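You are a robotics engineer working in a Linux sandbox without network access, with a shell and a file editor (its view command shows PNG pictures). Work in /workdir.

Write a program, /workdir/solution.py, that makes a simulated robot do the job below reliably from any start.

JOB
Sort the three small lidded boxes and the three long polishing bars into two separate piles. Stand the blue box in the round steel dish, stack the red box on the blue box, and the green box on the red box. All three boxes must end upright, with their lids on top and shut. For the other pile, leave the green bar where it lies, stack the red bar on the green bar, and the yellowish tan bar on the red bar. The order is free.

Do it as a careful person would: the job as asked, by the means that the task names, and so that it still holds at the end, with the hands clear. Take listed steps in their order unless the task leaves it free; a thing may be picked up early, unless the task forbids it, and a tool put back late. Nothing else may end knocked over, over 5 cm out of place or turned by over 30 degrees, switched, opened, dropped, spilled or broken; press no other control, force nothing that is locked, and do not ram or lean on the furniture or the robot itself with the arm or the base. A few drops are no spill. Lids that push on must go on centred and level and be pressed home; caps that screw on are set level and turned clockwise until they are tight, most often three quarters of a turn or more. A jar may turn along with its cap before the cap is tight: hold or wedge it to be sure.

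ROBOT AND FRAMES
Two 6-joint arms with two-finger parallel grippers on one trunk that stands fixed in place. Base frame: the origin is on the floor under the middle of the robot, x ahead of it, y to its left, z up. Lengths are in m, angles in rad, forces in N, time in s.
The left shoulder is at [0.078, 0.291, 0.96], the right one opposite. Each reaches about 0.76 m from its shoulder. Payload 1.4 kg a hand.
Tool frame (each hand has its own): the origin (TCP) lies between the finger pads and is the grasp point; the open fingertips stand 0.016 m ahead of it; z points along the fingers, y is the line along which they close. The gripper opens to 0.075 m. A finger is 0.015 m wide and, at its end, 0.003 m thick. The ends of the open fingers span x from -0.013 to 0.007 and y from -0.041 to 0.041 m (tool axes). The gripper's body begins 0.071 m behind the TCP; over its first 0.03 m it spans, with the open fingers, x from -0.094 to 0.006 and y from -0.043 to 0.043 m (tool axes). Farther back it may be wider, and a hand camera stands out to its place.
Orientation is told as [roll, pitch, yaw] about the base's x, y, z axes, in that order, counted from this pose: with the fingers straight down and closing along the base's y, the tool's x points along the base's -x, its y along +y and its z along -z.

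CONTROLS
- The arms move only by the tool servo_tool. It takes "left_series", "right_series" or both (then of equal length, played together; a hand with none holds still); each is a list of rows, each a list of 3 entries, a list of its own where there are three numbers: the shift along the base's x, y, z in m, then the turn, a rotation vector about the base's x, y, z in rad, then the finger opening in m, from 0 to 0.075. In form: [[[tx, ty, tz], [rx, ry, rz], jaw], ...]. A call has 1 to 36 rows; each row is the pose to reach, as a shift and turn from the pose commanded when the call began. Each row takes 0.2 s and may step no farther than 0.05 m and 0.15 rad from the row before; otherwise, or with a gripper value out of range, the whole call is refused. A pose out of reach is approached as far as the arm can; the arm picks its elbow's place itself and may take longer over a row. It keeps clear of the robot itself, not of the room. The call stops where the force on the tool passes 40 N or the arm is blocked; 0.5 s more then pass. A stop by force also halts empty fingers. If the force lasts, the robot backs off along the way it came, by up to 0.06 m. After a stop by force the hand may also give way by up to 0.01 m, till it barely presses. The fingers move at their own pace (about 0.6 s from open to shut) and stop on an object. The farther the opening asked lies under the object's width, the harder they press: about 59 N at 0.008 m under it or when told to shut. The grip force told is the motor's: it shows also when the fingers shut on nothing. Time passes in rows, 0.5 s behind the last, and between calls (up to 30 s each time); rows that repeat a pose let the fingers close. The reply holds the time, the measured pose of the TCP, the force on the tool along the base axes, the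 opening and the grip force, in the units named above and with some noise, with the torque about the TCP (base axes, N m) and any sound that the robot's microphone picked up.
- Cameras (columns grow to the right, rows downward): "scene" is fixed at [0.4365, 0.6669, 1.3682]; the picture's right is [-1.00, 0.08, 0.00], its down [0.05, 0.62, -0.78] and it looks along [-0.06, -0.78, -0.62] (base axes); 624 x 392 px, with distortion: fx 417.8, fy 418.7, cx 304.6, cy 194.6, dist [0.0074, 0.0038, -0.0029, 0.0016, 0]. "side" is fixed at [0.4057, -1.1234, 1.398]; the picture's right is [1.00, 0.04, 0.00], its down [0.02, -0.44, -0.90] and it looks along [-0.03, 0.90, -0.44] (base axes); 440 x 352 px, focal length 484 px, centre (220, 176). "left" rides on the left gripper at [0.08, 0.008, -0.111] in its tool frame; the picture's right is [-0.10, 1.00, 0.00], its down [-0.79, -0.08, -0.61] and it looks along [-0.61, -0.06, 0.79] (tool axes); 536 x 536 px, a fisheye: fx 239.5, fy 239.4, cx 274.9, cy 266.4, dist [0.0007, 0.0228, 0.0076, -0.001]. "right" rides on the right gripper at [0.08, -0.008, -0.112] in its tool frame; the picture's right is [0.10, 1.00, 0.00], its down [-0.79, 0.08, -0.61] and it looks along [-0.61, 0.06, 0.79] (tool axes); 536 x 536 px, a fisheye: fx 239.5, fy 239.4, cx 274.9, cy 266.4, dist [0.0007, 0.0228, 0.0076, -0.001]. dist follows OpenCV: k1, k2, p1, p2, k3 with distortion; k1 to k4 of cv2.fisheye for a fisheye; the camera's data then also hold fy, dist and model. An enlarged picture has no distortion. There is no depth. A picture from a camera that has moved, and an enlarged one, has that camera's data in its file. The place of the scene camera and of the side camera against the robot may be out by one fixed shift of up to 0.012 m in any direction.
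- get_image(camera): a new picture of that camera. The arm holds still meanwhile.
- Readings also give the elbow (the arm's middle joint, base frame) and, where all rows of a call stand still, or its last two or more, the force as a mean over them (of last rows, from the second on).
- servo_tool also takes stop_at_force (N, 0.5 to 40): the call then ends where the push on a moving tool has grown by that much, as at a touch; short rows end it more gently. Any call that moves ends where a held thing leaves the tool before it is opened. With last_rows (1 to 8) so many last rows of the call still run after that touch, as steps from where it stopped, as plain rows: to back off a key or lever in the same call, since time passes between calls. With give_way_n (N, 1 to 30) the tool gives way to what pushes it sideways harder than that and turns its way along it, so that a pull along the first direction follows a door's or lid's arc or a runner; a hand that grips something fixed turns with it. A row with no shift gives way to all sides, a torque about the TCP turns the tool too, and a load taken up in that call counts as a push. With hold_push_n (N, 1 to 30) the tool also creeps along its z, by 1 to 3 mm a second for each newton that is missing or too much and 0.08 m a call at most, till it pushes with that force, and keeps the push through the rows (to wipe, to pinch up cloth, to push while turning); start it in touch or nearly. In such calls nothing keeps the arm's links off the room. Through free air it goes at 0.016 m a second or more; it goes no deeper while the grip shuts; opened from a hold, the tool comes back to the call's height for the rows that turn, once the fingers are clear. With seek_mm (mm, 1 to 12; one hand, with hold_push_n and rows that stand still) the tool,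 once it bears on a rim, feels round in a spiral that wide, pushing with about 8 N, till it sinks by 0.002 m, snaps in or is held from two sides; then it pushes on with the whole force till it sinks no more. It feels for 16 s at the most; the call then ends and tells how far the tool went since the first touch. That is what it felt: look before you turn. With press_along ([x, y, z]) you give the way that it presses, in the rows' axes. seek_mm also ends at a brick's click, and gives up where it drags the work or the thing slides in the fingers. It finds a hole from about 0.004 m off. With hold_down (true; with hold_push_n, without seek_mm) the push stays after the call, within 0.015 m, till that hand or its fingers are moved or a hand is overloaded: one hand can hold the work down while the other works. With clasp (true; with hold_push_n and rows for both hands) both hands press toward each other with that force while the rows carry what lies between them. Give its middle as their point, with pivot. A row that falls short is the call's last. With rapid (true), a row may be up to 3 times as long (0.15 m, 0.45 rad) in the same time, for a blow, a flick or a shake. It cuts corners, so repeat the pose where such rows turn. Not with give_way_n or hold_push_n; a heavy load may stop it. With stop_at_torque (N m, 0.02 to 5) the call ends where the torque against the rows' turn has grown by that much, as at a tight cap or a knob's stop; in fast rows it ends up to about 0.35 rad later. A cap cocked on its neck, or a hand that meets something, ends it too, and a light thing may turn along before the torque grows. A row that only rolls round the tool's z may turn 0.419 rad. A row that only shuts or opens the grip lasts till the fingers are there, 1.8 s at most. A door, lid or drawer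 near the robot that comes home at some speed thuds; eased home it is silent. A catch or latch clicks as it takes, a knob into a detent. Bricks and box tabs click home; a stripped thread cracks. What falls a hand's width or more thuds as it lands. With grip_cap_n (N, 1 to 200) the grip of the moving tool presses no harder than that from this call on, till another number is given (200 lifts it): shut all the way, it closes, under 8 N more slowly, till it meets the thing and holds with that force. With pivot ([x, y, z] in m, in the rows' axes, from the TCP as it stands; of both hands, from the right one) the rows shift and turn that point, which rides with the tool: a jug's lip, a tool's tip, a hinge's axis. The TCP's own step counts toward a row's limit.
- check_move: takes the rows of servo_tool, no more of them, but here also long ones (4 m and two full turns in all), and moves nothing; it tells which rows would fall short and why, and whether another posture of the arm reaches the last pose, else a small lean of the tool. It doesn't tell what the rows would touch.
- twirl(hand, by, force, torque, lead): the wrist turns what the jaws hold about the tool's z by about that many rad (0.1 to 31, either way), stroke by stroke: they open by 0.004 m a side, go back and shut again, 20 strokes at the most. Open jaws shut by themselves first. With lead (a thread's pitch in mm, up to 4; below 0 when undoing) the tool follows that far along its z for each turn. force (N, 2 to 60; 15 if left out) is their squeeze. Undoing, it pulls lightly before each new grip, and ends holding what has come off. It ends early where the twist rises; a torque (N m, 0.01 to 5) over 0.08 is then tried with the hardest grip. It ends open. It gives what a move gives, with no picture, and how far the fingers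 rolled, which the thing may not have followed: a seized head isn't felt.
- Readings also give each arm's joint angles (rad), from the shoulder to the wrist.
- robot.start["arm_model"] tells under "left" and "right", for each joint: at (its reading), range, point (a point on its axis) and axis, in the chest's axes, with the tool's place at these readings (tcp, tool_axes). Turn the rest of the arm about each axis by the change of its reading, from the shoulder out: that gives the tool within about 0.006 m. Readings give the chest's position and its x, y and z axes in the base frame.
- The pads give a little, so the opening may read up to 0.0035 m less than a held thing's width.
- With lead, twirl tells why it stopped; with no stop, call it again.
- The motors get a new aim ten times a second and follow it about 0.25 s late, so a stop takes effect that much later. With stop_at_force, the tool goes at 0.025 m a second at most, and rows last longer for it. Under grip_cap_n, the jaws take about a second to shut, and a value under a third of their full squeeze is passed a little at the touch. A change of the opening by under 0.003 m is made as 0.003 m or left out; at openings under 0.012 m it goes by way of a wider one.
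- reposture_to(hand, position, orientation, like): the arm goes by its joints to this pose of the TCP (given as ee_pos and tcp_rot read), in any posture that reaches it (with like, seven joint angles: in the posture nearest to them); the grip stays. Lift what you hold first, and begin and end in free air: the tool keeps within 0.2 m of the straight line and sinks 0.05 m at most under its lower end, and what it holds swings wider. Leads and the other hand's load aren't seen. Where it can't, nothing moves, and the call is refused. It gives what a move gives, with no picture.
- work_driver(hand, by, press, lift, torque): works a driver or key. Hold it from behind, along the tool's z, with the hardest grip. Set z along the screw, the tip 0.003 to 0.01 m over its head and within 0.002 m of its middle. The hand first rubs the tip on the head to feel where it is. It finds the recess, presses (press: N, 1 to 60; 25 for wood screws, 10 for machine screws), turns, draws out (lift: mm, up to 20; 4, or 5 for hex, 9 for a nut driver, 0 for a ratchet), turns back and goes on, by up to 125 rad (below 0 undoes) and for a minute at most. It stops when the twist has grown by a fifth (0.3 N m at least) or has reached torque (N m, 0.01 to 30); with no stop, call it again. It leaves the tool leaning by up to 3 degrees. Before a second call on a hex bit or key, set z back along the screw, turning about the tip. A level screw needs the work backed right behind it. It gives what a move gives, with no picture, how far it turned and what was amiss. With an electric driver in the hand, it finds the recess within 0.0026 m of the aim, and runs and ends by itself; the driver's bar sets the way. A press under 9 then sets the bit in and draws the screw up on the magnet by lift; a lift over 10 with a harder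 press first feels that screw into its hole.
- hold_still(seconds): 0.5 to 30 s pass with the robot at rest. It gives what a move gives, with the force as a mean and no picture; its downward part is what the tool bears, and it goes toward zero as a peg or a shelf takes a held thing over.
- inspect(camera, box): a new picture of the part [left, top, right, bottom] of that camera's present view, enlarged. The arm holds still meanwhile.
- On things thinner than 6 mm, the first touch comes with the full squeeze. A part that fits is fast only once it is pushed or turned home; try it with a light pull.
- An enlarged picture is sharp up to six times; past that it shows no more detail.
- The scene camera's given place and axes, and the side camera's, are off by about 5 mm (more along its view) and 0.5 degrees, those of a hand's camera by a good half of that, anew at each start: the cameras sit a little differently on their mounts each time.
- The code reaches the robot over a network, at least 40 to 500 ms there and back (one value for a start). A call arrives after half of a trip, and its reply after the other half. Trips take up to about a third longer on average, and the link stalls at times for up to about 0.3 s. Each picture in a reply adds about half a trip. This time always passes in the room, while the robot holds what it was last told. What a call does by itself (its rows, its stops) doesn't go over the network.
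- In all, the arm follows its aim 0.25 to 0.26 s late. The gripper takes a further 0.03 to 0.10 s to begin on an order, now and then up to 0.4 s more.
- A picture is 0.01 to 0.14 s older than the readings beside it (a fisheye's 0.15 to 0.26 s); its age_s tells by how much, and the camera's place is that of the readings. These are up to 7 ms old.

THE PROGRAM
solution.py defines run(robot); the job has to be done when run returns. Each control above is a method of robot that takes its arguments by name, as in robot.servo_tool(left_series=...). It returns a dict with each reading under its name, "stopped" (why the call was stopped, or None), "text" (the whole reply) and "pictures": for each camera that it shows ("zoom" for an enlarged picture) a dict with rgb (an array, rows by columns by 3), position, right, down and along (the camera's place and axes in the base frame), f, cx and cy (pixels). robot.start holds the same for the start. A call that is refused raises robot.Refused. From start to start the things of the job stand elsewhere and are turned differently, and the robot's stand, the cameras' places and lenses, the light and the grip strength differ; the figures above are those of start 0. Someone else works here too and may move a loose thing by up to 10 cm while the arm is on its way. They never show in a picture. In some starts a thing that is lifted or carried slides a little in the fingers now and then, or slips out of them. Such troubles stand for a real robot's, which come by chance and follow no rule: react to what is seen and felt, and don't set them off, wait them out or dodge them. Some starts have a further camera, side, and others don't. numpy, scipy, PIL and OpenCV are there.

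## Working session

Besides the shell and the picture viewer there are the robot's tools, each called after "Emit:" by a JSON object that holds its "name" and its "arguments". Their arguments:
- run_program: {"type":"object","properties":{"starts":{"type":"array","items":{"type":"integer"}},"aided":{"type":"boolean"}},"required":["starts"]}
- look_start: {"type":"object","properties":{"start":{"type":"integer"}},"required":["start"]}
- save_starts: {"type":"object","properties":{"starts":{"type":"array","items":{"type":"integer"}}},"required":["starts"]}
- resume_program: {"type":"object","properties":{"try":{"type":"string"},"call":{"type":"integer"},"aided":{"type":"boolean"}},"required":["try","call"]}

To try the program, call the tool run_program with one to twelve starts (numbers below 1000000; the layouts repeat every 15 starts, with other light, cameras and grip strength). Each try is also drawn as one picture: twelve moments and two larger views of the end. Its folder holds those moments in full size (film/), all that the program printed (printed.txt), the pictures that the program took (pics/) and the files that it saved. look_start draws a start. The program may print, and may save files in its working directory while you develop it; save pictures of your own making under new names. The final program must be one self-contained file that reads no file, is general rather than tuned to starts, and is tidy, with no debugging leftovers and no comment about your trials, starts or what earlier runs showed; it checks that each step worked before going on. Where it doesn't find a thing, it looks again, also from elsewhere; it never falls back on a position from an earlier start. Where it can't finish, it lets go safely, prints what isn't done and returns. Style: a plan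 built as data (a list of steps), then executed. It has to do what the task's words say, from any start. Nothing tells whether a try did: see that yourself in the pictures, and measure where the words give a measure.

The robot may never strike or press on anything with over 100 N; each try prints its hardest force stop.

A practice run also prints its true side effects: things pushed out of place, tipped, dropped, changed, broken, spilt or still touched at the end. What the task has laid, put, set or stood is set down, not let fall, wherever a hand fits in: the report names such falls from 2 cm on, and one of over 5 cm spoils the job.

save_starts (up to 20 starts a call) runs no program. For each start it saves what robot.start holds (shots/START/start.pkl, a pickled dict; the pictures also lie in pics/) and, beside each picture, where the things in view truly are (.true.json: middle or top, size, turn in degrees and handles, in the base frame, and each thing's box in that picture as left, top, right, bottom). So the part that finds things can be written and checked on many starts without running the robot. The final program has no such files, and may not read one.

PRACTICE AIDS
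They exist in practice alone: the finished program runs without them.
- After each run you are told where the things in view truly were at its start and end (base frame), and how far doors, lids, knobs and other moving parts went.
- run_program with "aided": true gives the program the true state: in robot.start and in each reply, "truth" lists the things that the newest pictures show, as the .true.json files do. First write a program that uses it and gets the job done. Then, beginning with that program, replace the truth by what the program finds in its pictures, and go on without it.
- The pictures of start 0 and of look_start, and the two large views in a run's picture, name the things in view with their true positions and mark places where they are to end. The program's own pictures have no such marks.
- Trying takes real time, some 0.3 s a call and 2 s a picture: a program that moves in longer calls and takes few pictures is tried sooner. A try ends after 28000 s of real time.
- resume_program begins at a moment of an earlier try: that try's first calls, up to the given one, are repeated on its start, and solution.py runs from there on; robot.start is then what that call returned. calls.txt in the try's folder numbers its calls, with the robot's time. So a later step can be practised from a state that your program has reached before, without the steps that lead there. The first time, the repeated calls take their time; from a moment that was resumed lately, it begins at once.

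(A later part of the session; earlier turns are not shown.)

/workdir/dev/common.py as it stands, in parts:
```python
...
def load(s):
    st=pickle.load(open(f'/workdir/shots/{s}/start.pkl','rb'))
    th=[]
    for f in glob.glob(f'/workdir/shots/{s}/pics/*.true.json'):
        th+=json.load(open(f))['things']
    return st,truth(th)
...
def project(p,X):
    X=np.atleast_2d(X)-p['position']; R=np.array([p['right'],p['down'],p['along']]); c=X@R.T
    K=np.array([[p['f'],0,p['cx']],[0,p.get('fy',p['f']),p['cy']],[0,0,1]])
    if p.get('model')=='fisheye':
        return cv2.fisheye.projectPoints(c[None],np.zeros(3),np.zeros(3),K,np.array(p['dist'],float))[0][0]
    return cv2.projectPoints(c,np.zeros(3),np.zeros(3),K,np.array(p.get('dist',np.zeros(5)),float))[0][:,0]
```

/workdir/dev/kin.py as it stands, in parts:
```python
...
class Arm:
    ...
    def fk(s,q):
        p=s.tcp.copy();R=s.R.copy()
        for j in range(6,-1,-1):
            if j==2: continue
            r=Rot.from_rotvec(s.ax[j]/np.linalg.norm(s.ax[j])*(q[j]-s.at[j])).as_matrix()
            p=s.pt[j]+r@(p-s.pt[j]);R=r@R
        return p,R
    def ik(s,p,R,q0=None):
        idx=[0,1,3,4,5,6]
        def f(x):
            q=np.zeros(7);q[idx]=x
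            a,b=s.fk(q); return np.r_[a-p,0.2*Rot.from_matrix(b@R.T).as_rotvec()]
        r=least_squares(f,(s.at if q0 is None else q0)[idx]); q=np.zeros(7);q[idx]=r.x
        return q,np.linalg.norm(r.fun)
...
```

View /workdir/view/a.png

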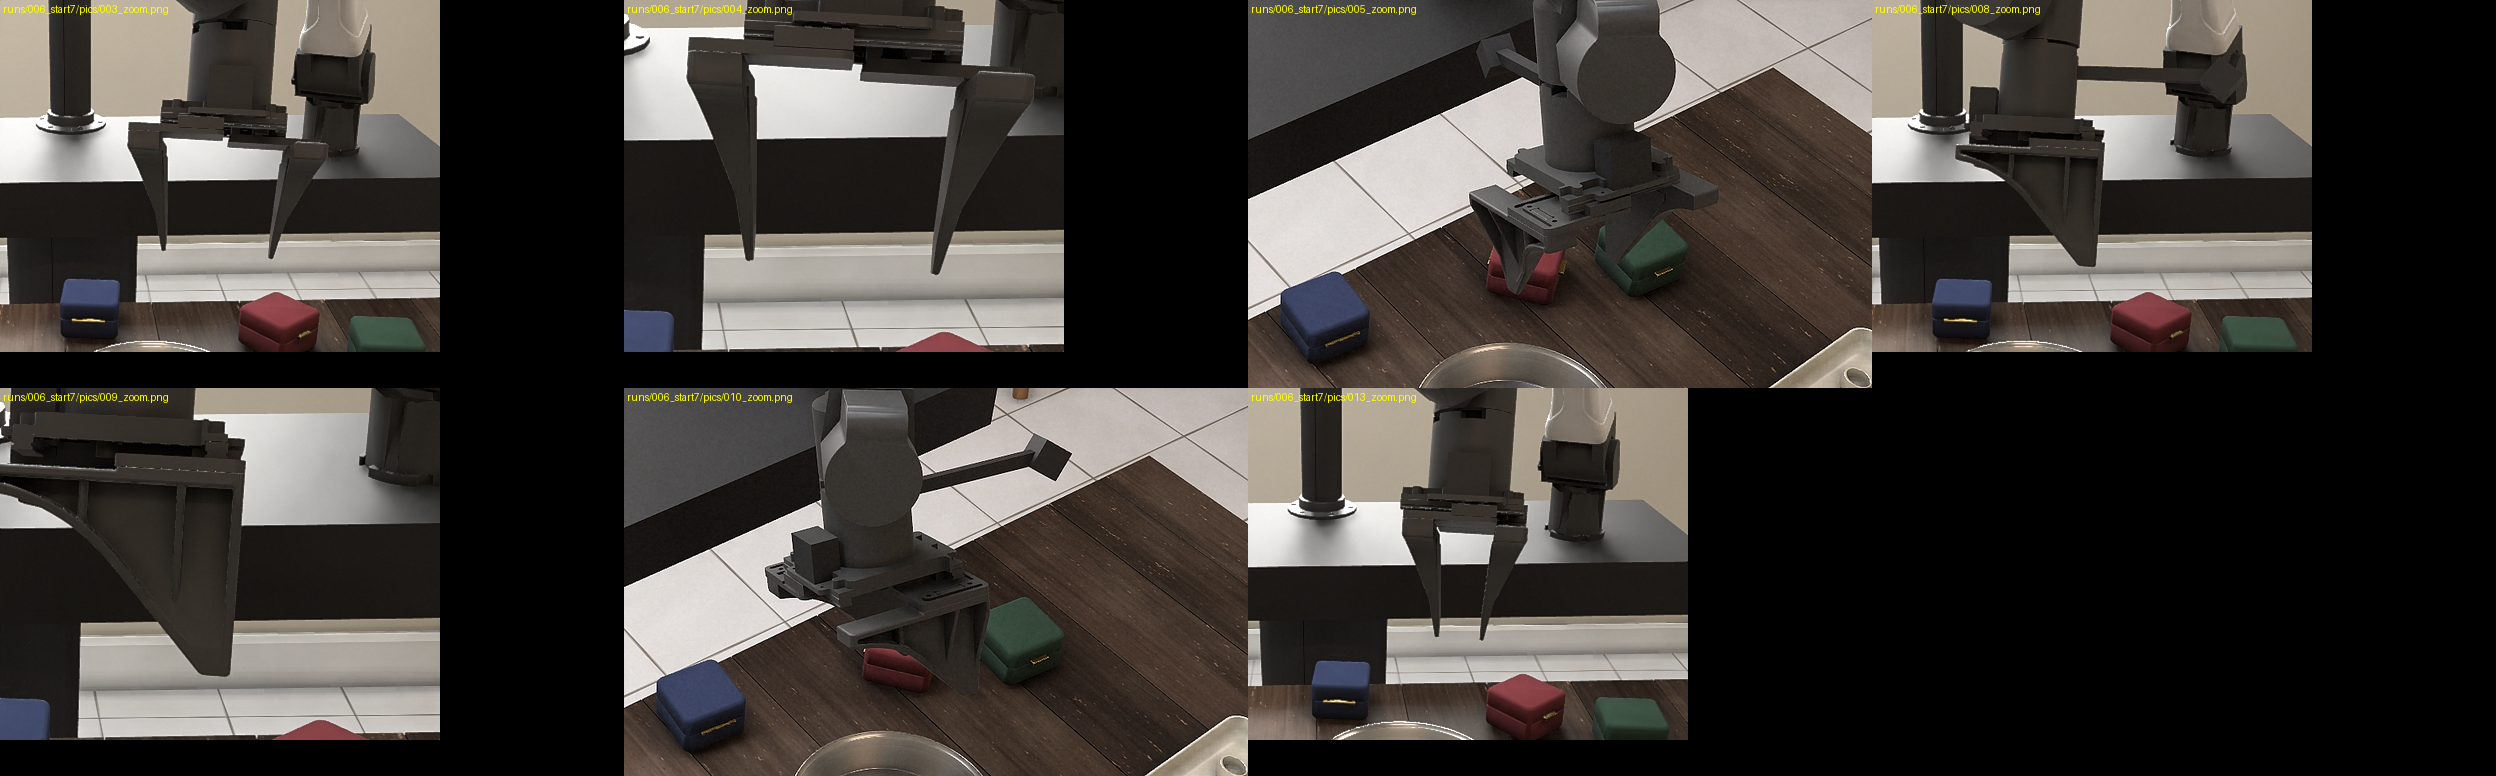

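```bash
cd /workdir; cat > dev/fric.py <<'E'
import sys; sys.path.insert(0,'dev')
from kin import *
am,LOG=pickle.load(open('runs/006_start7/log.pkl','rb'))
A=Arm(am['left'],np.array([0,0,.96]))
np.set_printoptions(precision=0,suppress=True,linewidth=200,formatter={'float':lambda x:'%5.0f'%x})
pq=None;pt=0
for tag,r in LOG:
    if tag[0]=='move' and tag[1]=='left':
        qm=np.array(r['left_joint angles'])
        q,e=A.ik(tag[2],tag[3]@D,qm)
        p,R=A.fk(qm)
        i=[0,1,3,4,5,6]
        if pq is not None: print('%.2f'%(r['clock']-pt),'dq',(q-pq)[i]*1000,'err',(qm-q)[i]*1000,'fk-read',(p-r['left_ee_pos'])*1000)
        pq=q;pt=r['clock']
E
python3 dev/fric.py
```

```text
5.20 dq [  137   -70   166   -79    48 -1441] err [   -5    13    -5     2    -5     4] fk-read [   -0    -0    -0]
5.60 dq [ -137    70  -166    79   -48  1441] err [    2     1     3    -2     0    -6] fk-read [   -0    -0    -1]
2.30 dq [  -81   -62   237   -42    83   404] err [    4    16    -7     1    -6    -9] fk-read [    0    -0     0]
0.90 dq [    4    -8    -9    10     9    10] err [   -1    15     2    -6    -8    -5] fk-read [    0    -0     0]
1.00 dq [  -41    20    17   -57   -36   -41] err [    0    -3   -13     8     3     1] fk-read [    0     0     0]
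1.20 dq [   57   -70   118   -34    21    47] err [   -6    13   -12     8    -6    -7] fk-read [   -0    -0    -0]
1.00 dq [  -30    57  -119    71    34   -26] err [    4   -15     4    -1    -6     1] fk-read [   -0     0    -0]
0.90 dq [   -5    18    -5   -26   -44     3] err [    4   -14     7    11     4     0] fk-read [   -0    -0     0]
1.10 dq [   31   -31    23    37    29    29] err [   -6     9    -2    -3    -5    -3] fk-read [    0     0    -0]
1.10 dq [    9   -14    -9    10    36    25] err [   -8    10     5    -1   -10    -7] fk-read [    0     0     0]
1.00 dq [  -58    76   -98    49   -64   -36] err [    5   -17    11    -7     7     9] fk-read [   -0     0     0]
1.00 dq [  -16   -26    38   -53   -15   -40] err [    7     7    -4     6    10     7] fk-read [   -0    -0    -0]
1.00 dq [   62   -79   112   -36    52    24] err [   -3     5    -1     4    -7    -3] fk-read [   -0     0     0]
0.90 dq [    7    47  -112    88   -30    23] err [   -3   -20    17   -11     3    -4] fk-read [    0    -0    -0]
1.00 dq [  -76    19    12   -56   -42   -49] err [    0   -11     5    -2     5     1] fk-read [   -0     1    -0]
1.00 dq [   51    -8   -27    37    35    50] err [   -6    -5    12    -4    -9    -7] fk-read [    0    -0     0]
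1.00 dq [  -39   -35   105   -73    -9   -81] err [    7    10    -4     4     1     7] fk-read [   -0    -0     0]
1.00 dq [    5    14   -12    14    15    24] err [    1    -2     9    -3    -6    -6] fk-read [    0     0     0]
1.00 dq [   -0     2     5    -7    -0    -0] err [    1    -4     4    -1    -6    -6] fk-read [   -0    -0     0]
0.90 dq [   -0     2     5    -7    -0    -0] err [    1    -7    -1     2    -6    -6] fk-read [   -0     0     0]
1.00 dq [   -0     3     5    -7    -0    -0] err [    1    -9    -4    -0    -6    -4] fk-read [    1    -0     0]
1.00 dq [   -0     3     5    -7    -0    -0] err [    1   -10    -7     5    -6    -6] fk-read [   -0    -0    -0]
1.00 dq [    0     3     5    -7     0     0] err [    1   -11    -4     4    -6    -4] fk-read [   -0     0    -0]
1.00 dq [   -0     3     5    -7    -0    -0] err [    1   -12    -4     5    -6    -4] fk-read [   -0     0    -0]
1.00 dq [   -0     3     5    -7    -0    -0] err [    1   -15    -3     3    -6    -4] fk-read [   -0    -0     0]
1.00 dq [    0     3     4    -7     0     0] err [    1   -11    -4     3    -6    -4] fk-read [   -0    -0    -0]
0.90 dq [   -0     3     4    -7    -0    -0] err [    1   -12    -5     4    -6    -4] fk-read [    0     0     0]
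6.00 dq [   57   383  -649     4  -173  -624] err [   -5   -13     7    -3     3     3] fk-read [    0    -0     0]
1.00 dq [   12   -58    84   -28    48    26] err [   -5    23   -10     8    -8    -2] fk-read [   -0    -0    -0]
1.00 dq [  -37    26   -13   -12   -64   -23] err [    6    -2     6     0     7     2] fk-read [   -0    -0    -0]
0.90 dq [   24    52   -62     9    -1    27] err [   -6   -10     5    -5     4    -5] fk-read [    0     0    -0]
1.10 dq [   13   -37     1    15    14    -1] err [   -3    25    -4     4    -5    -2] fk-read [   -0    -0     0]
1.00 dq [   -1   -60   142   -60    13   -18] err [   -4    16    -8     0   -11     2] fk-read [    0     1    -1]
1.00 dq [   -1   138  -313   197    12    15] err [   -1   -14     7   -10    -6    -4] fk-read [   -1    -1    -1]
1.00 dq [  -38   -61   162  -137   -64   -52] err [    3    31    -5     1    -2     2] fk-read [   -0    -0    -1]
1.00 dq [   30   -75   155   -94    38    37] err [   -8    20    -5    -1   -10    -7] fk-read [    0    -0     0]
1.00 dq [  -20   105  -220   176    14   -11] err [    4   -16    16   -17    -7     1] fk-read [    0     0     0]
1.00 dq [   17  -119   203  -107    -2     3] err [   -9    26    -9     1    -7    -1] fk-read [    0     0     0]
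1.10 dq [    7   101   -95   -31    10    18] err [   -2   -18    11    -2    -5    -1] fk-read [   -0     0     0]
1.00 dq [  -11   -23     3    30   -43   -48] err [    3     5     6    -5     3    10] fk-read [    0     0     1]
1.00 dq [  -12    19   -21    -4   -28    29] err [    5   -10    15    -2     9    -3] fk-read [   -0     0    -0]
1.00 dq [   21   -29   -48    89    39   -25] err [   -9    15    19    -9    -6     1] fk-read [   -0     0     0]
1.00 dq [    3    -0     9   -10    17    28] err [   -7    15     9    -4   -10    -6] fk-read [    0     0     0]
1.00 dq [   -0     1     6    -7    -0    -0] err [   -7    15     4     1    -8    -6] fk-read [    0     1    -0]
0.90 dq [    0     1     6    -7     0    -0] err [   -7    14    -2     3    -8    -6] fk-read [    0     0     0]
1.00 dq [   -0     1     6    -7    -0     0] err [   -5    12    -2     1    -8    -4] fk-read [   -0    -0     0]
1.10 dq [   -0     1     6    -7    -0    -0] err [   -5    10    -6     3    -8    -4] fk-read [    0    -0     0]
1.00 dq [   -0     1     6    -7    -0    -0] err [   -5     9    -5     3    -8    -4] fk-read [    0    -0     1]
1.00 dq [   -0     1     6    -7     0     0] err [   -5     8    -6     5    -8    -4] fk-read [    0    -0     0]
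1.00 dq [   -0     1     6    -7     0     0] err [   -5     7    -9     7    -8    -4] fk-read [   -0     0     0]
0.90 dq [   -0     1     6    -7    -0    -0] err [   -5     6    -6     7    -8    -4] fk-read [    0     0    -1]
1.00 dq [   -0     1     6    -7    -0     0] err [   -5     4     1     2    -8    -4] fk-read [   -0     0    -0]
6.80 dq [  242  -344   573   262    85  1446] err [   -5    11     2    -9     6    -5] fk-read [    0     0    -0]
1.00 dq [  -42    22   -68    58   -11   -34] err [    4    -8    14    -7     9     5] fk-read [    0     0     0]
1.00 dq [   55    -4    87  -111    51    42] err [   -5    -5    -4    -0    -4    -3] fk-read [    0    -0    -0]
1.00 dq [    9   -19   -39    69   -38    25] err [    0    12    15   -10     6    -1] fk-read [   -0    -0    -0]
1.00 dq [  -31   -68   107   -73    13   -68] err [    5     6    -3     0    -4     7] fk-read [    0    -0     1]
1.00 dq [   15    97  -123    67    26    30] err [   -5   -14    17   -11    -7     0] fk-read [   -0     0    -0]
0.90 dq [   -4   -70   120   -81   -31    22] err [   -1    18    -4    -0    -0    -4] fk-read [   -1    -0    -0]
1.00 dq [  -11    44   -91    56   -25     3] err [    4    -9     5    -5     4    -0] fk-read [    0     0     0]
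1.10 dq [  -27   -28    71   -20    25   -44] err [    7    16    -2     2    -1    10] fk-read [   -0    -0    -0]
1.00 dq [   69    80  -120    76    37    18] err [   -7   -10     8    -4    -9    -2] fk-read [   -0     0    -0]
1.00 dq [  -31   -46    62   -20   -40     6] err [    4    12    -3    -1     5    -7] fk-read [    0     0     0]
1.00 dq [    4     7     1   -38   -47    40] err [    0     4    -3     9     2    -5] fk-read [    0     0    -0]
1.00 dq [   43   -47   101  -115    64   -12] err [   -3    14    -8     6    -1     6] fk-read [   -0     0    -0]
1.40 dq [  -74    78  -201   201   -55   -46] err [    2   -10    11    -5     5     9] fk-read [   -0     0     0]
0.90 dq [  -26  -103   192  -125     7   -30] err [    2     9    -0    -2     0     9] fk-read [    0    -0     0]
1.00 dq [   11    12   -11    11    22    11] err [   -4    -3    11    -7    -7    -4] fk-read [   -0    -0     0]
1.00 dq [    0     3     4    -7     0     0] err [   -4    -6     7    -2    -7    -4] fk-read [    0    -0     0]
1.00 dq [    0     3     4    -7     0     0] err [   -4    -7     2    -1    -7    -4] fk-read [    0     0    -0]
1.00 dq [    0     3     4    -7     0     0] err [   -4    -8    -2    -1    -7    -4] fk-read [    0     0     0]
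1.00 dq [    0     3     4    -7     0     0] err [   -4    -9    -6     2    -7    -4] fk-read [    0     0    -0]
1.00 dq [   -0     3     4    -7     0     0] err [   -4   -12    -5     2    -7    -4] fk-read [    0    -0     0]
0.90 dq [   -0     3     4    -7    -0    -0] err [   -4   -13    -0     2    -7    -4] fk-read [   -0     0     0]
1.00 dq [    0     3     4    -7     0     0] err [   -4   -13    -1    -0    -7    -4] fk-read [   -0     0     0]
1.00 dq [   -0     3     4    -7    -0    -0] err [   -4   -13     2    -2    -7    -4] fk-read [   -0    -0    -0]
1.00 dq [    0     4     4    -7    -0     0] err [   -4    -8     1    -2    -7    -4] fk-read [   -0     0    -0]
```

```bash
cd /workdir; cat > dev/tips.py <<'E'
import sys; sys.path.insert(0,'dev')
from common import *
from scipy.spatial.transform import Rotation as Rot
D=np.diag([-1.,1,-1])
rows=[]
for s in range(10):
    st,T=load(s); row=[]
    for h in ('left','right'):
        p=st['pictures'][h]; R=Rot.from_euler('xyz',st[h+'_tcp_rot']).as_matrix()@D; t=np.array(st[h+'_ee_pos'])
        if s<4: print(h,(R.T@(p['position']-t)).round(4),(R.T@p['along']).round(3),p['cx'],p['cy'],p['f'])
        for sg in (-1,1):
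            X=np.array([[0.007,sg*0.0375,0.016],[0.007,sg*0.041,0.016],[-0.008,sg*0.0375,0.016],[0.007,sg*0.0375,-0.01]])@R.T+t
            uv=project(p,X); c=uv[0].round().astype(int)
            im=cv2.resize(p['rgb'][c[1]-18:c[1]+26,c[0]-22:c[0]+22],None,fx=4,fy=4,interpolation=cv2.INTER_CUBIC)
            im=np.clip(im*1.6,0,255).astype(np.uint8)
            for q in uv: cv2.circle(im,tuple(((q-c+[22.5,18.5])*4).astype(int)),2,(255,0,0),-1)
            row.append(im)
    rows.append(np.vstack(row))
cv2.imwrite('view/a.png',np.hstack(rows)[...,::-1])
E
python3 dev/tips.py
```

```text
left [ 0.08    0.0082 -0.1116] [-0.609 -0.057  0.791] 274.9 266.4 239.5
right [ 0.0797 -0.0079 -0.1109] [-0.608  0.062  0.791] 274.9 266.4 239.5
left [ 0.0802  0.0087 -0.1116] [-0.61  -0.059  0.79 ] 274.9 266.4 239.5
right [ 0.0798 -0.0076 -0.1105] [-0.61   0.062  0.79 ] 274.9 266.4 239.5
left [ 0.0807  0.0077 -0.1114] [-0.61 -0.06  0.79] 274.9 266.4 239.5
right [ 0.0806 -0.0078 -0.1106] [-0.61   0.059  0.79 ] 274.9 266.4 239.5
left [ 0.0803  0.0074 -0.1113] [-0.61  -0.061  0.79 ] 274.9 266.4 239.5
right [ 0.0803 -0.0079 -0.1106] [-0.61   0.058  0.79 ] 274.9 266.4 239.5
```

View /workdir/view/a.png

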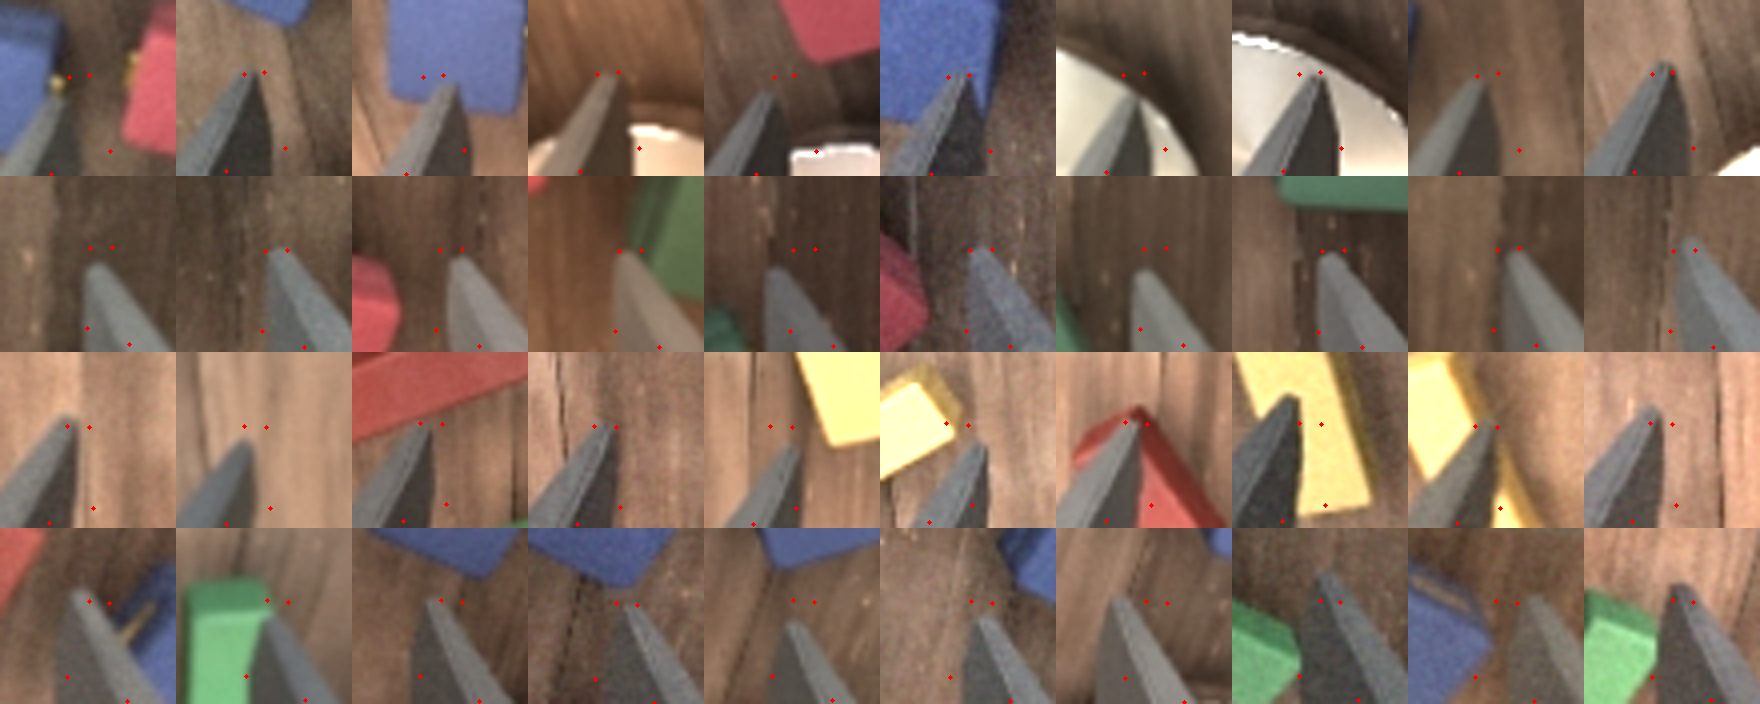

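```bash
cd /workdir; ls . dev runs; df -h . | tail -1
```

```text
.:
dev
pics
runs
shots
solution.py
start0
view

dev:
colstat.py
common.py
fric.py
kin.py
mont.py
summ.py
tips.py

runs:
002_start0
003_start0
006_start7
/dev/vda        252G  1.7G   80G   3% /
```

```bash
cd /workdir; mkdir -p src; cat > src/a_vision.py <<'E'
import itertools
from dataclasses import dataclass, field

import cv2
import numpy as np
from scipy.spatial.transform import Rotation

BENCH_Z = 0.76
UP = np.array([0.0, 0.0, 1.0])


def unit(v):
    return v / np.linalg.norm(v, axis=-1, keepdims=True)


def turn(vector):
    return Rotation.from_rotvec(vector).as_matrix()


def turn_of(matrix):
    return Rotation.from_matrix(matrix).as_rotvec()


def pose(position=(0, 0, 0), rotation=np.eye(3)):
    matrix = np.eye(4)
    matrix[:3, :3], matrix[:3, 3] = rotation, position
    return matrix


def apply(matrix, points):
    return points @ matrix[:3, :3].T + matrix[:3, 3]


def ramp(value, low, high):
    return np.clip((value - low) / (high - low), 0.0, 1.0)


def rounded_block(half, radius, count=400):
    k = np.arange(count) + 0.5
    z, angle = 1 - 2 * k / count, k * np.pi * (3 - np.sqrt(5))
    ways = np.c_[np.sqrt(1 - z * z) * np.cos(angle), np.sqrt(1 - z * z) * np.sin(angle), z]
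    return np.sign(ways) * (np.array(half) - radius) + radius * ways


def circle(radius, z, count=72):
    angle = np.linspace(0, 2 * np.pi, count, endpoint=False)
    return np.c_[radius * np.cos(angle), radius * np.sin(angle), np.full(count, z)]


class View:
    def __init__(self, picture, cast=(0.0, 0.0)):
        self.picture = picture
        self.origin = np.array(picture["position"], float)
        self.axes = np.array([picture["right"], picture["down"], picture["along"]], float)
        self.rgb = cv2.GaussianBlur(picture["rgb"].astype(np.float32), (0, 0), 0.7) + 5
        self.cast = cast
        self.maps = {}
        self.hidden = np.zeros(self.rgb.shape[:2], np.uint8)

    def project(self, points):
        pic = self.picture
        x, y, z = np.moveaxis((points - self.origin) @ self.axes.T, -1, 0)
        k = pic.get("dist")
        if pic.get("model") == "fisheye":
            r = np.hypot(x, y) + 1e-9
            a = np.arctan2(r, z)
            scale = np.where(a < 1.1, a * np.polyval([*k[::-1], 1], a * a), 9 * a) / r
            x, y = x * scale, y * scale
        else:
            x, y = x / np.maximum(z, 1e-3), y / np.maximum(z, 1e-3)
            if k is not None:
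                q = np.minimum(x * x + y * y, 2.0)
                scale = np.polyval([k[4], k[1], k[0], 1], q)
                x, y = (x * scale + 2 * k[2] * x * y + k[3] * (q + 2 * x * x),
                        y * scale + 2 * k[3] * x * y + k[2] * (q + 2 * y * y))
        pixels = np.stack([pic["f"] * x + pic["cx"], pic.get("fy", pic["f"]) * y + pic["cy"]], -1)
        return np.clip(pixels - 0.5, -5000, 5000)

    def chroma(self):
        red, green, blue = np.moveaxis(np.log(self.rgb), -1, 0)
        return red - green - self.cast[0], blue - green - self.cast[1], green

    def likeness(self, colour):
        if colour not in self.maps:
            u, v, light = self.chroma()
            w = 0.87 * u + v
            if colour == "red":
                m = ramp(w, 0.05, 0.4) * ramp(u - v, 0.1, 0.3)
            elif colour == "blue":
                m = ramp(w, 0.03, 0.2) * ramp(v - u, -0.25, 0.05)
            elif colour == "green":
                m = ramp(-w, 0.08, 0.4) * ramp(-u - 0.2 * v, -0.05, 0.15)
            elif colour == "yellow":
                m = ramp(-w, 0.04, 0.24) * ramp(u, -0.15, -0.05) * ramp(-v, 0.12, 0.25)
            elif colour == "steel":
                m = ramp(light, np.log(60), np.log(130)) * ramp(0.45 - np.abs(u - v), 0, 0.2) * ramp(0.2 - np.abs(w), 0, 0.1)
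            self.maps[colour] = m.astype(np.float32)
        return np.where(self.hidden > 0, np.float32(np.nan), self.maps[colour])

    def sample(self, image, points):
        pixels = self.project(points).astype(np.float32)
        flat = pixels.reshape(-1, pixels.shape[-2], 2)
        values = cv2.remap(image, flat, None, cv2.INTER_LINEAR, borderValue=(np.nan,) * 4)
        return values.reshape(pixels.shape[:-1] + image.shape[2:])

    def outline(self, cloud, count):
        middle = cloud.mean(0)
        along = unit(middle - self.origin)
        first = unit(np.cross(along, self.axes[1] + 0.01))
        rays = cloud - self.origin
        flat = np.c_[rays @ first, rays @ np.cross(along, first)] / (rays @ along)[:, None]
        loop = cv2.convexHull(flat.astype(np.float32), returnPoints=False).ravel()
        loop = np.r_[loop, loop[0]]
        run = np.r_[0, np.cumsum(np.linalg.norm(np.diff(flat[loop], axis=0), axis=1))]
        at = (np.arange(count) + 0.5) / count * run[-1]
        piece = np.searchsorted(run, at) - 1
        a, b = cloud[loop[piece]], cloud[loop[piece + 1]]
        points = a + (b - a) * ((at - run[piece]) / np.diff(run)[piece])[:, None]
        outward = unit(np.cross(b - a, points - self.origin))
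        return points, outward * np.sign(np.sum(outward * (points - middle), 1))[:, None]

    def pixel_size(self, point):
        return np.linalg.norm(point - self.origin) / self.picture["f"]


def probes(view, cloud):
    points, outward = view.outline(cloud, 32)
    middle = cloud.mean(0)
    gap = max(0.003, 1.5 * view.pixel_size(middle))
    inner = np.r_[points - gap * outward, (points[::2] + middle) / 2]
    return inner, points + (gap + 0.002) * outward


def match(view, image, inner, outer):
    """Inside minus outside."""
    a, b = view.sample(image, inner), view.sample(image, outer)
    seen_a, seen_b = np.isfinite(a).sum(-1), np.isfinite(b).sum(-1)
    return np.nansum(a, -1) / (seen_a + 0.1 * (a.shape[-1] - seen_a) + 1) - np.nansum(b, -1) / (seen_b + 1)


def search(view, colour, cloud, rotations, z, area, cell=0.005):
    image = view.likeness(colour)
    xs, ys = np.arange(area[0], area[1], cell), np.arange(area[2], area[3], cell)
    grid = np.stack([*np.meshgrid(xs, ys), np.full((len(ys), len(xs)), z)], -1)
    mask = cv2.erode((view.sample(image, grid) > 0.45).astype(np.uint8), np.ones((3, 3), np.uint8))
    tile = (np.arange(len(ys))[:, None] // 24) * 1000 + np.arange(len(xs)) // 24
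    found = []
    for key in np.unique(tile[mask > 0]):
        spots = grid[(mask > 0) & (tile == key)]
        middle = spots.mean(0)
        best = (-1, None)
        for rotation in rotations:
            inner, outer = probes(view, cloud @ rotation.T + middle)
            shift = (spots - middle)[:, None]
            score = match(view, image, inner + shift, outer + shift)
            if score.max() > best[0]:
                best = (score.max(), pose(spots[score.argmax()], rotation))
        found.append(best)
    return sorted(found, key=lambda item: -item[0])


def fit(view, colour, cloud, guess, slack, reach=0.008, debug=None):
    image = view.likeness(colour)
    pixel = view.pixel_size(guess[:3, 3])
    prior = np.diag(1 / np.square(slack))
    now = guess.copy()
    for span in np.geomspace(max(reach, 4 * pixel), max(0.0015, 3 * pixel), 8):
        points, outward = view.outline(apply(now, cloud), 120)
        step = span / 12
        offsets = np.arange(-16, 17) * step
        profile = view.sample(image, points[:, None] + offsets[:, None] * outward[:, None])
        window = np.lib.stride_tricks.sliding_window_view(profile, 9, axis=1)
        drop = np.nan_to_num(window @ (np.array([1, 2, 3, 3, 0, -3, -3, -2, -1]) / 9))
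        peak = (drop * (1 - 0.4 * (offsets[4:-4] / span) ** 2))[:, 1:-1].argmax(1) + 1
        before, top, after = (drop[np.arange(len(peak)), peak + k] for k in (-1, 0, 1))
        error = offsets[peak + 4] + step * np.clip((before - after) / (2 * (before + after - 2 * top) - 1e-6), -1, 1)
        seen = np.isfinite(profile[:, 8:-8]).all(1)
        weight = seen * ramp(top, 0.1, 0.4)
        jacobian = np.c_[outward, np.cross(points - now[:3, 3], outward)]
        offset = np.r_[now[:3, 3] - guess[:3, 3], turn_of(now[:3, :3] @ guess[:3, :3].T)]
        change = np.zeros(6)
        for _ in range(4):
            w = weight / (1 + ((error - jacobian @ change) / (span / 3)) ** 2) ** 2 / max(2 * pixel, 0.001) ** 2
            change = np.linalg.solve(jacobian.T * w @ jacobian + prior, jacobian.T @ (w * error) - prior @ offset)
        now = pose(now[:3, 3] + change[:3], turn(change[3:]) @ now[:3, :3])
    rest = error - jacobian @ change
    good = (weight > 0.3) & (np.abs(rest) < max(0.001, 1.2 * pixel))
    if debug is not None:
        debug.append((points, outward, error, good, seen, rest))
    return now, good.sum() / max(seen.sum(), 1), seen.mean()
E
cat > dev/maps.py <<'E'
import sys; sys.path[:0]=['dev','src']
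from common import *
from a_vision import *
def cast_of(p):
    v=View(p); u,w,l=v.chroma()
    g=np.stack([*np.meshgrid(np.arange(.38,.62,.01),np.arange(-.35,.35,.01))],-1); g=np.concatenate([g,np.full(g.shape[:2]+(1,),.76)],-1)
    U,V=v.sample(u,g),v.sample(w,g); t=U-V
    ok=np.isfinite(U)
    ok&=t>np.nanpercentile(t,35)
    return np.median(U[ok])-0.21,np.median(V[ok])+0.17
def show(p,cast):
    v=View(p,cast); m=np.zeros(p['rgb'].shape,np.float32)
    for c,col in (('red',(255,0,0)),('green',(0,255,0)),('blue',(60,60,255)),('yellow',(255,255,0)),('steel',(128,128,128))):
        m+=v.likeness(c)[...,None]*col
    return np.clip(m,0,255).astype(np.uint8)
if __name__=='__main__':
    ims=[]
    for s in map(int,sys.argv[2:]):
        st,T=load(s); p=st['pictures'][sys.argv[1]]; c=cast_of(p); print(s,np.round(c,2),end='; ')
        ims.append(np.vstack([p['rgb'],show(p,c)]))
    n=4
    cv2.imwrite('view/a.png',np.vstack([np.hstack(ims[i:i+n]) for i in range(0,len(ims),n)])[...,::-1])
E
python3 dev/maps.py scene 2 4 7 17 21 29 33 45
```

```text
2 [ 0.   -0.02]; 4 [-0.04  0.08]; 7 [0.01 0.  ]; 17 [-0.06  0.03]; 21 [-0.02  0.01]; 29 [-0.01  0.02]; 33 [-0.03  0.05]; 45 [-0.04  0.07]; 
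```

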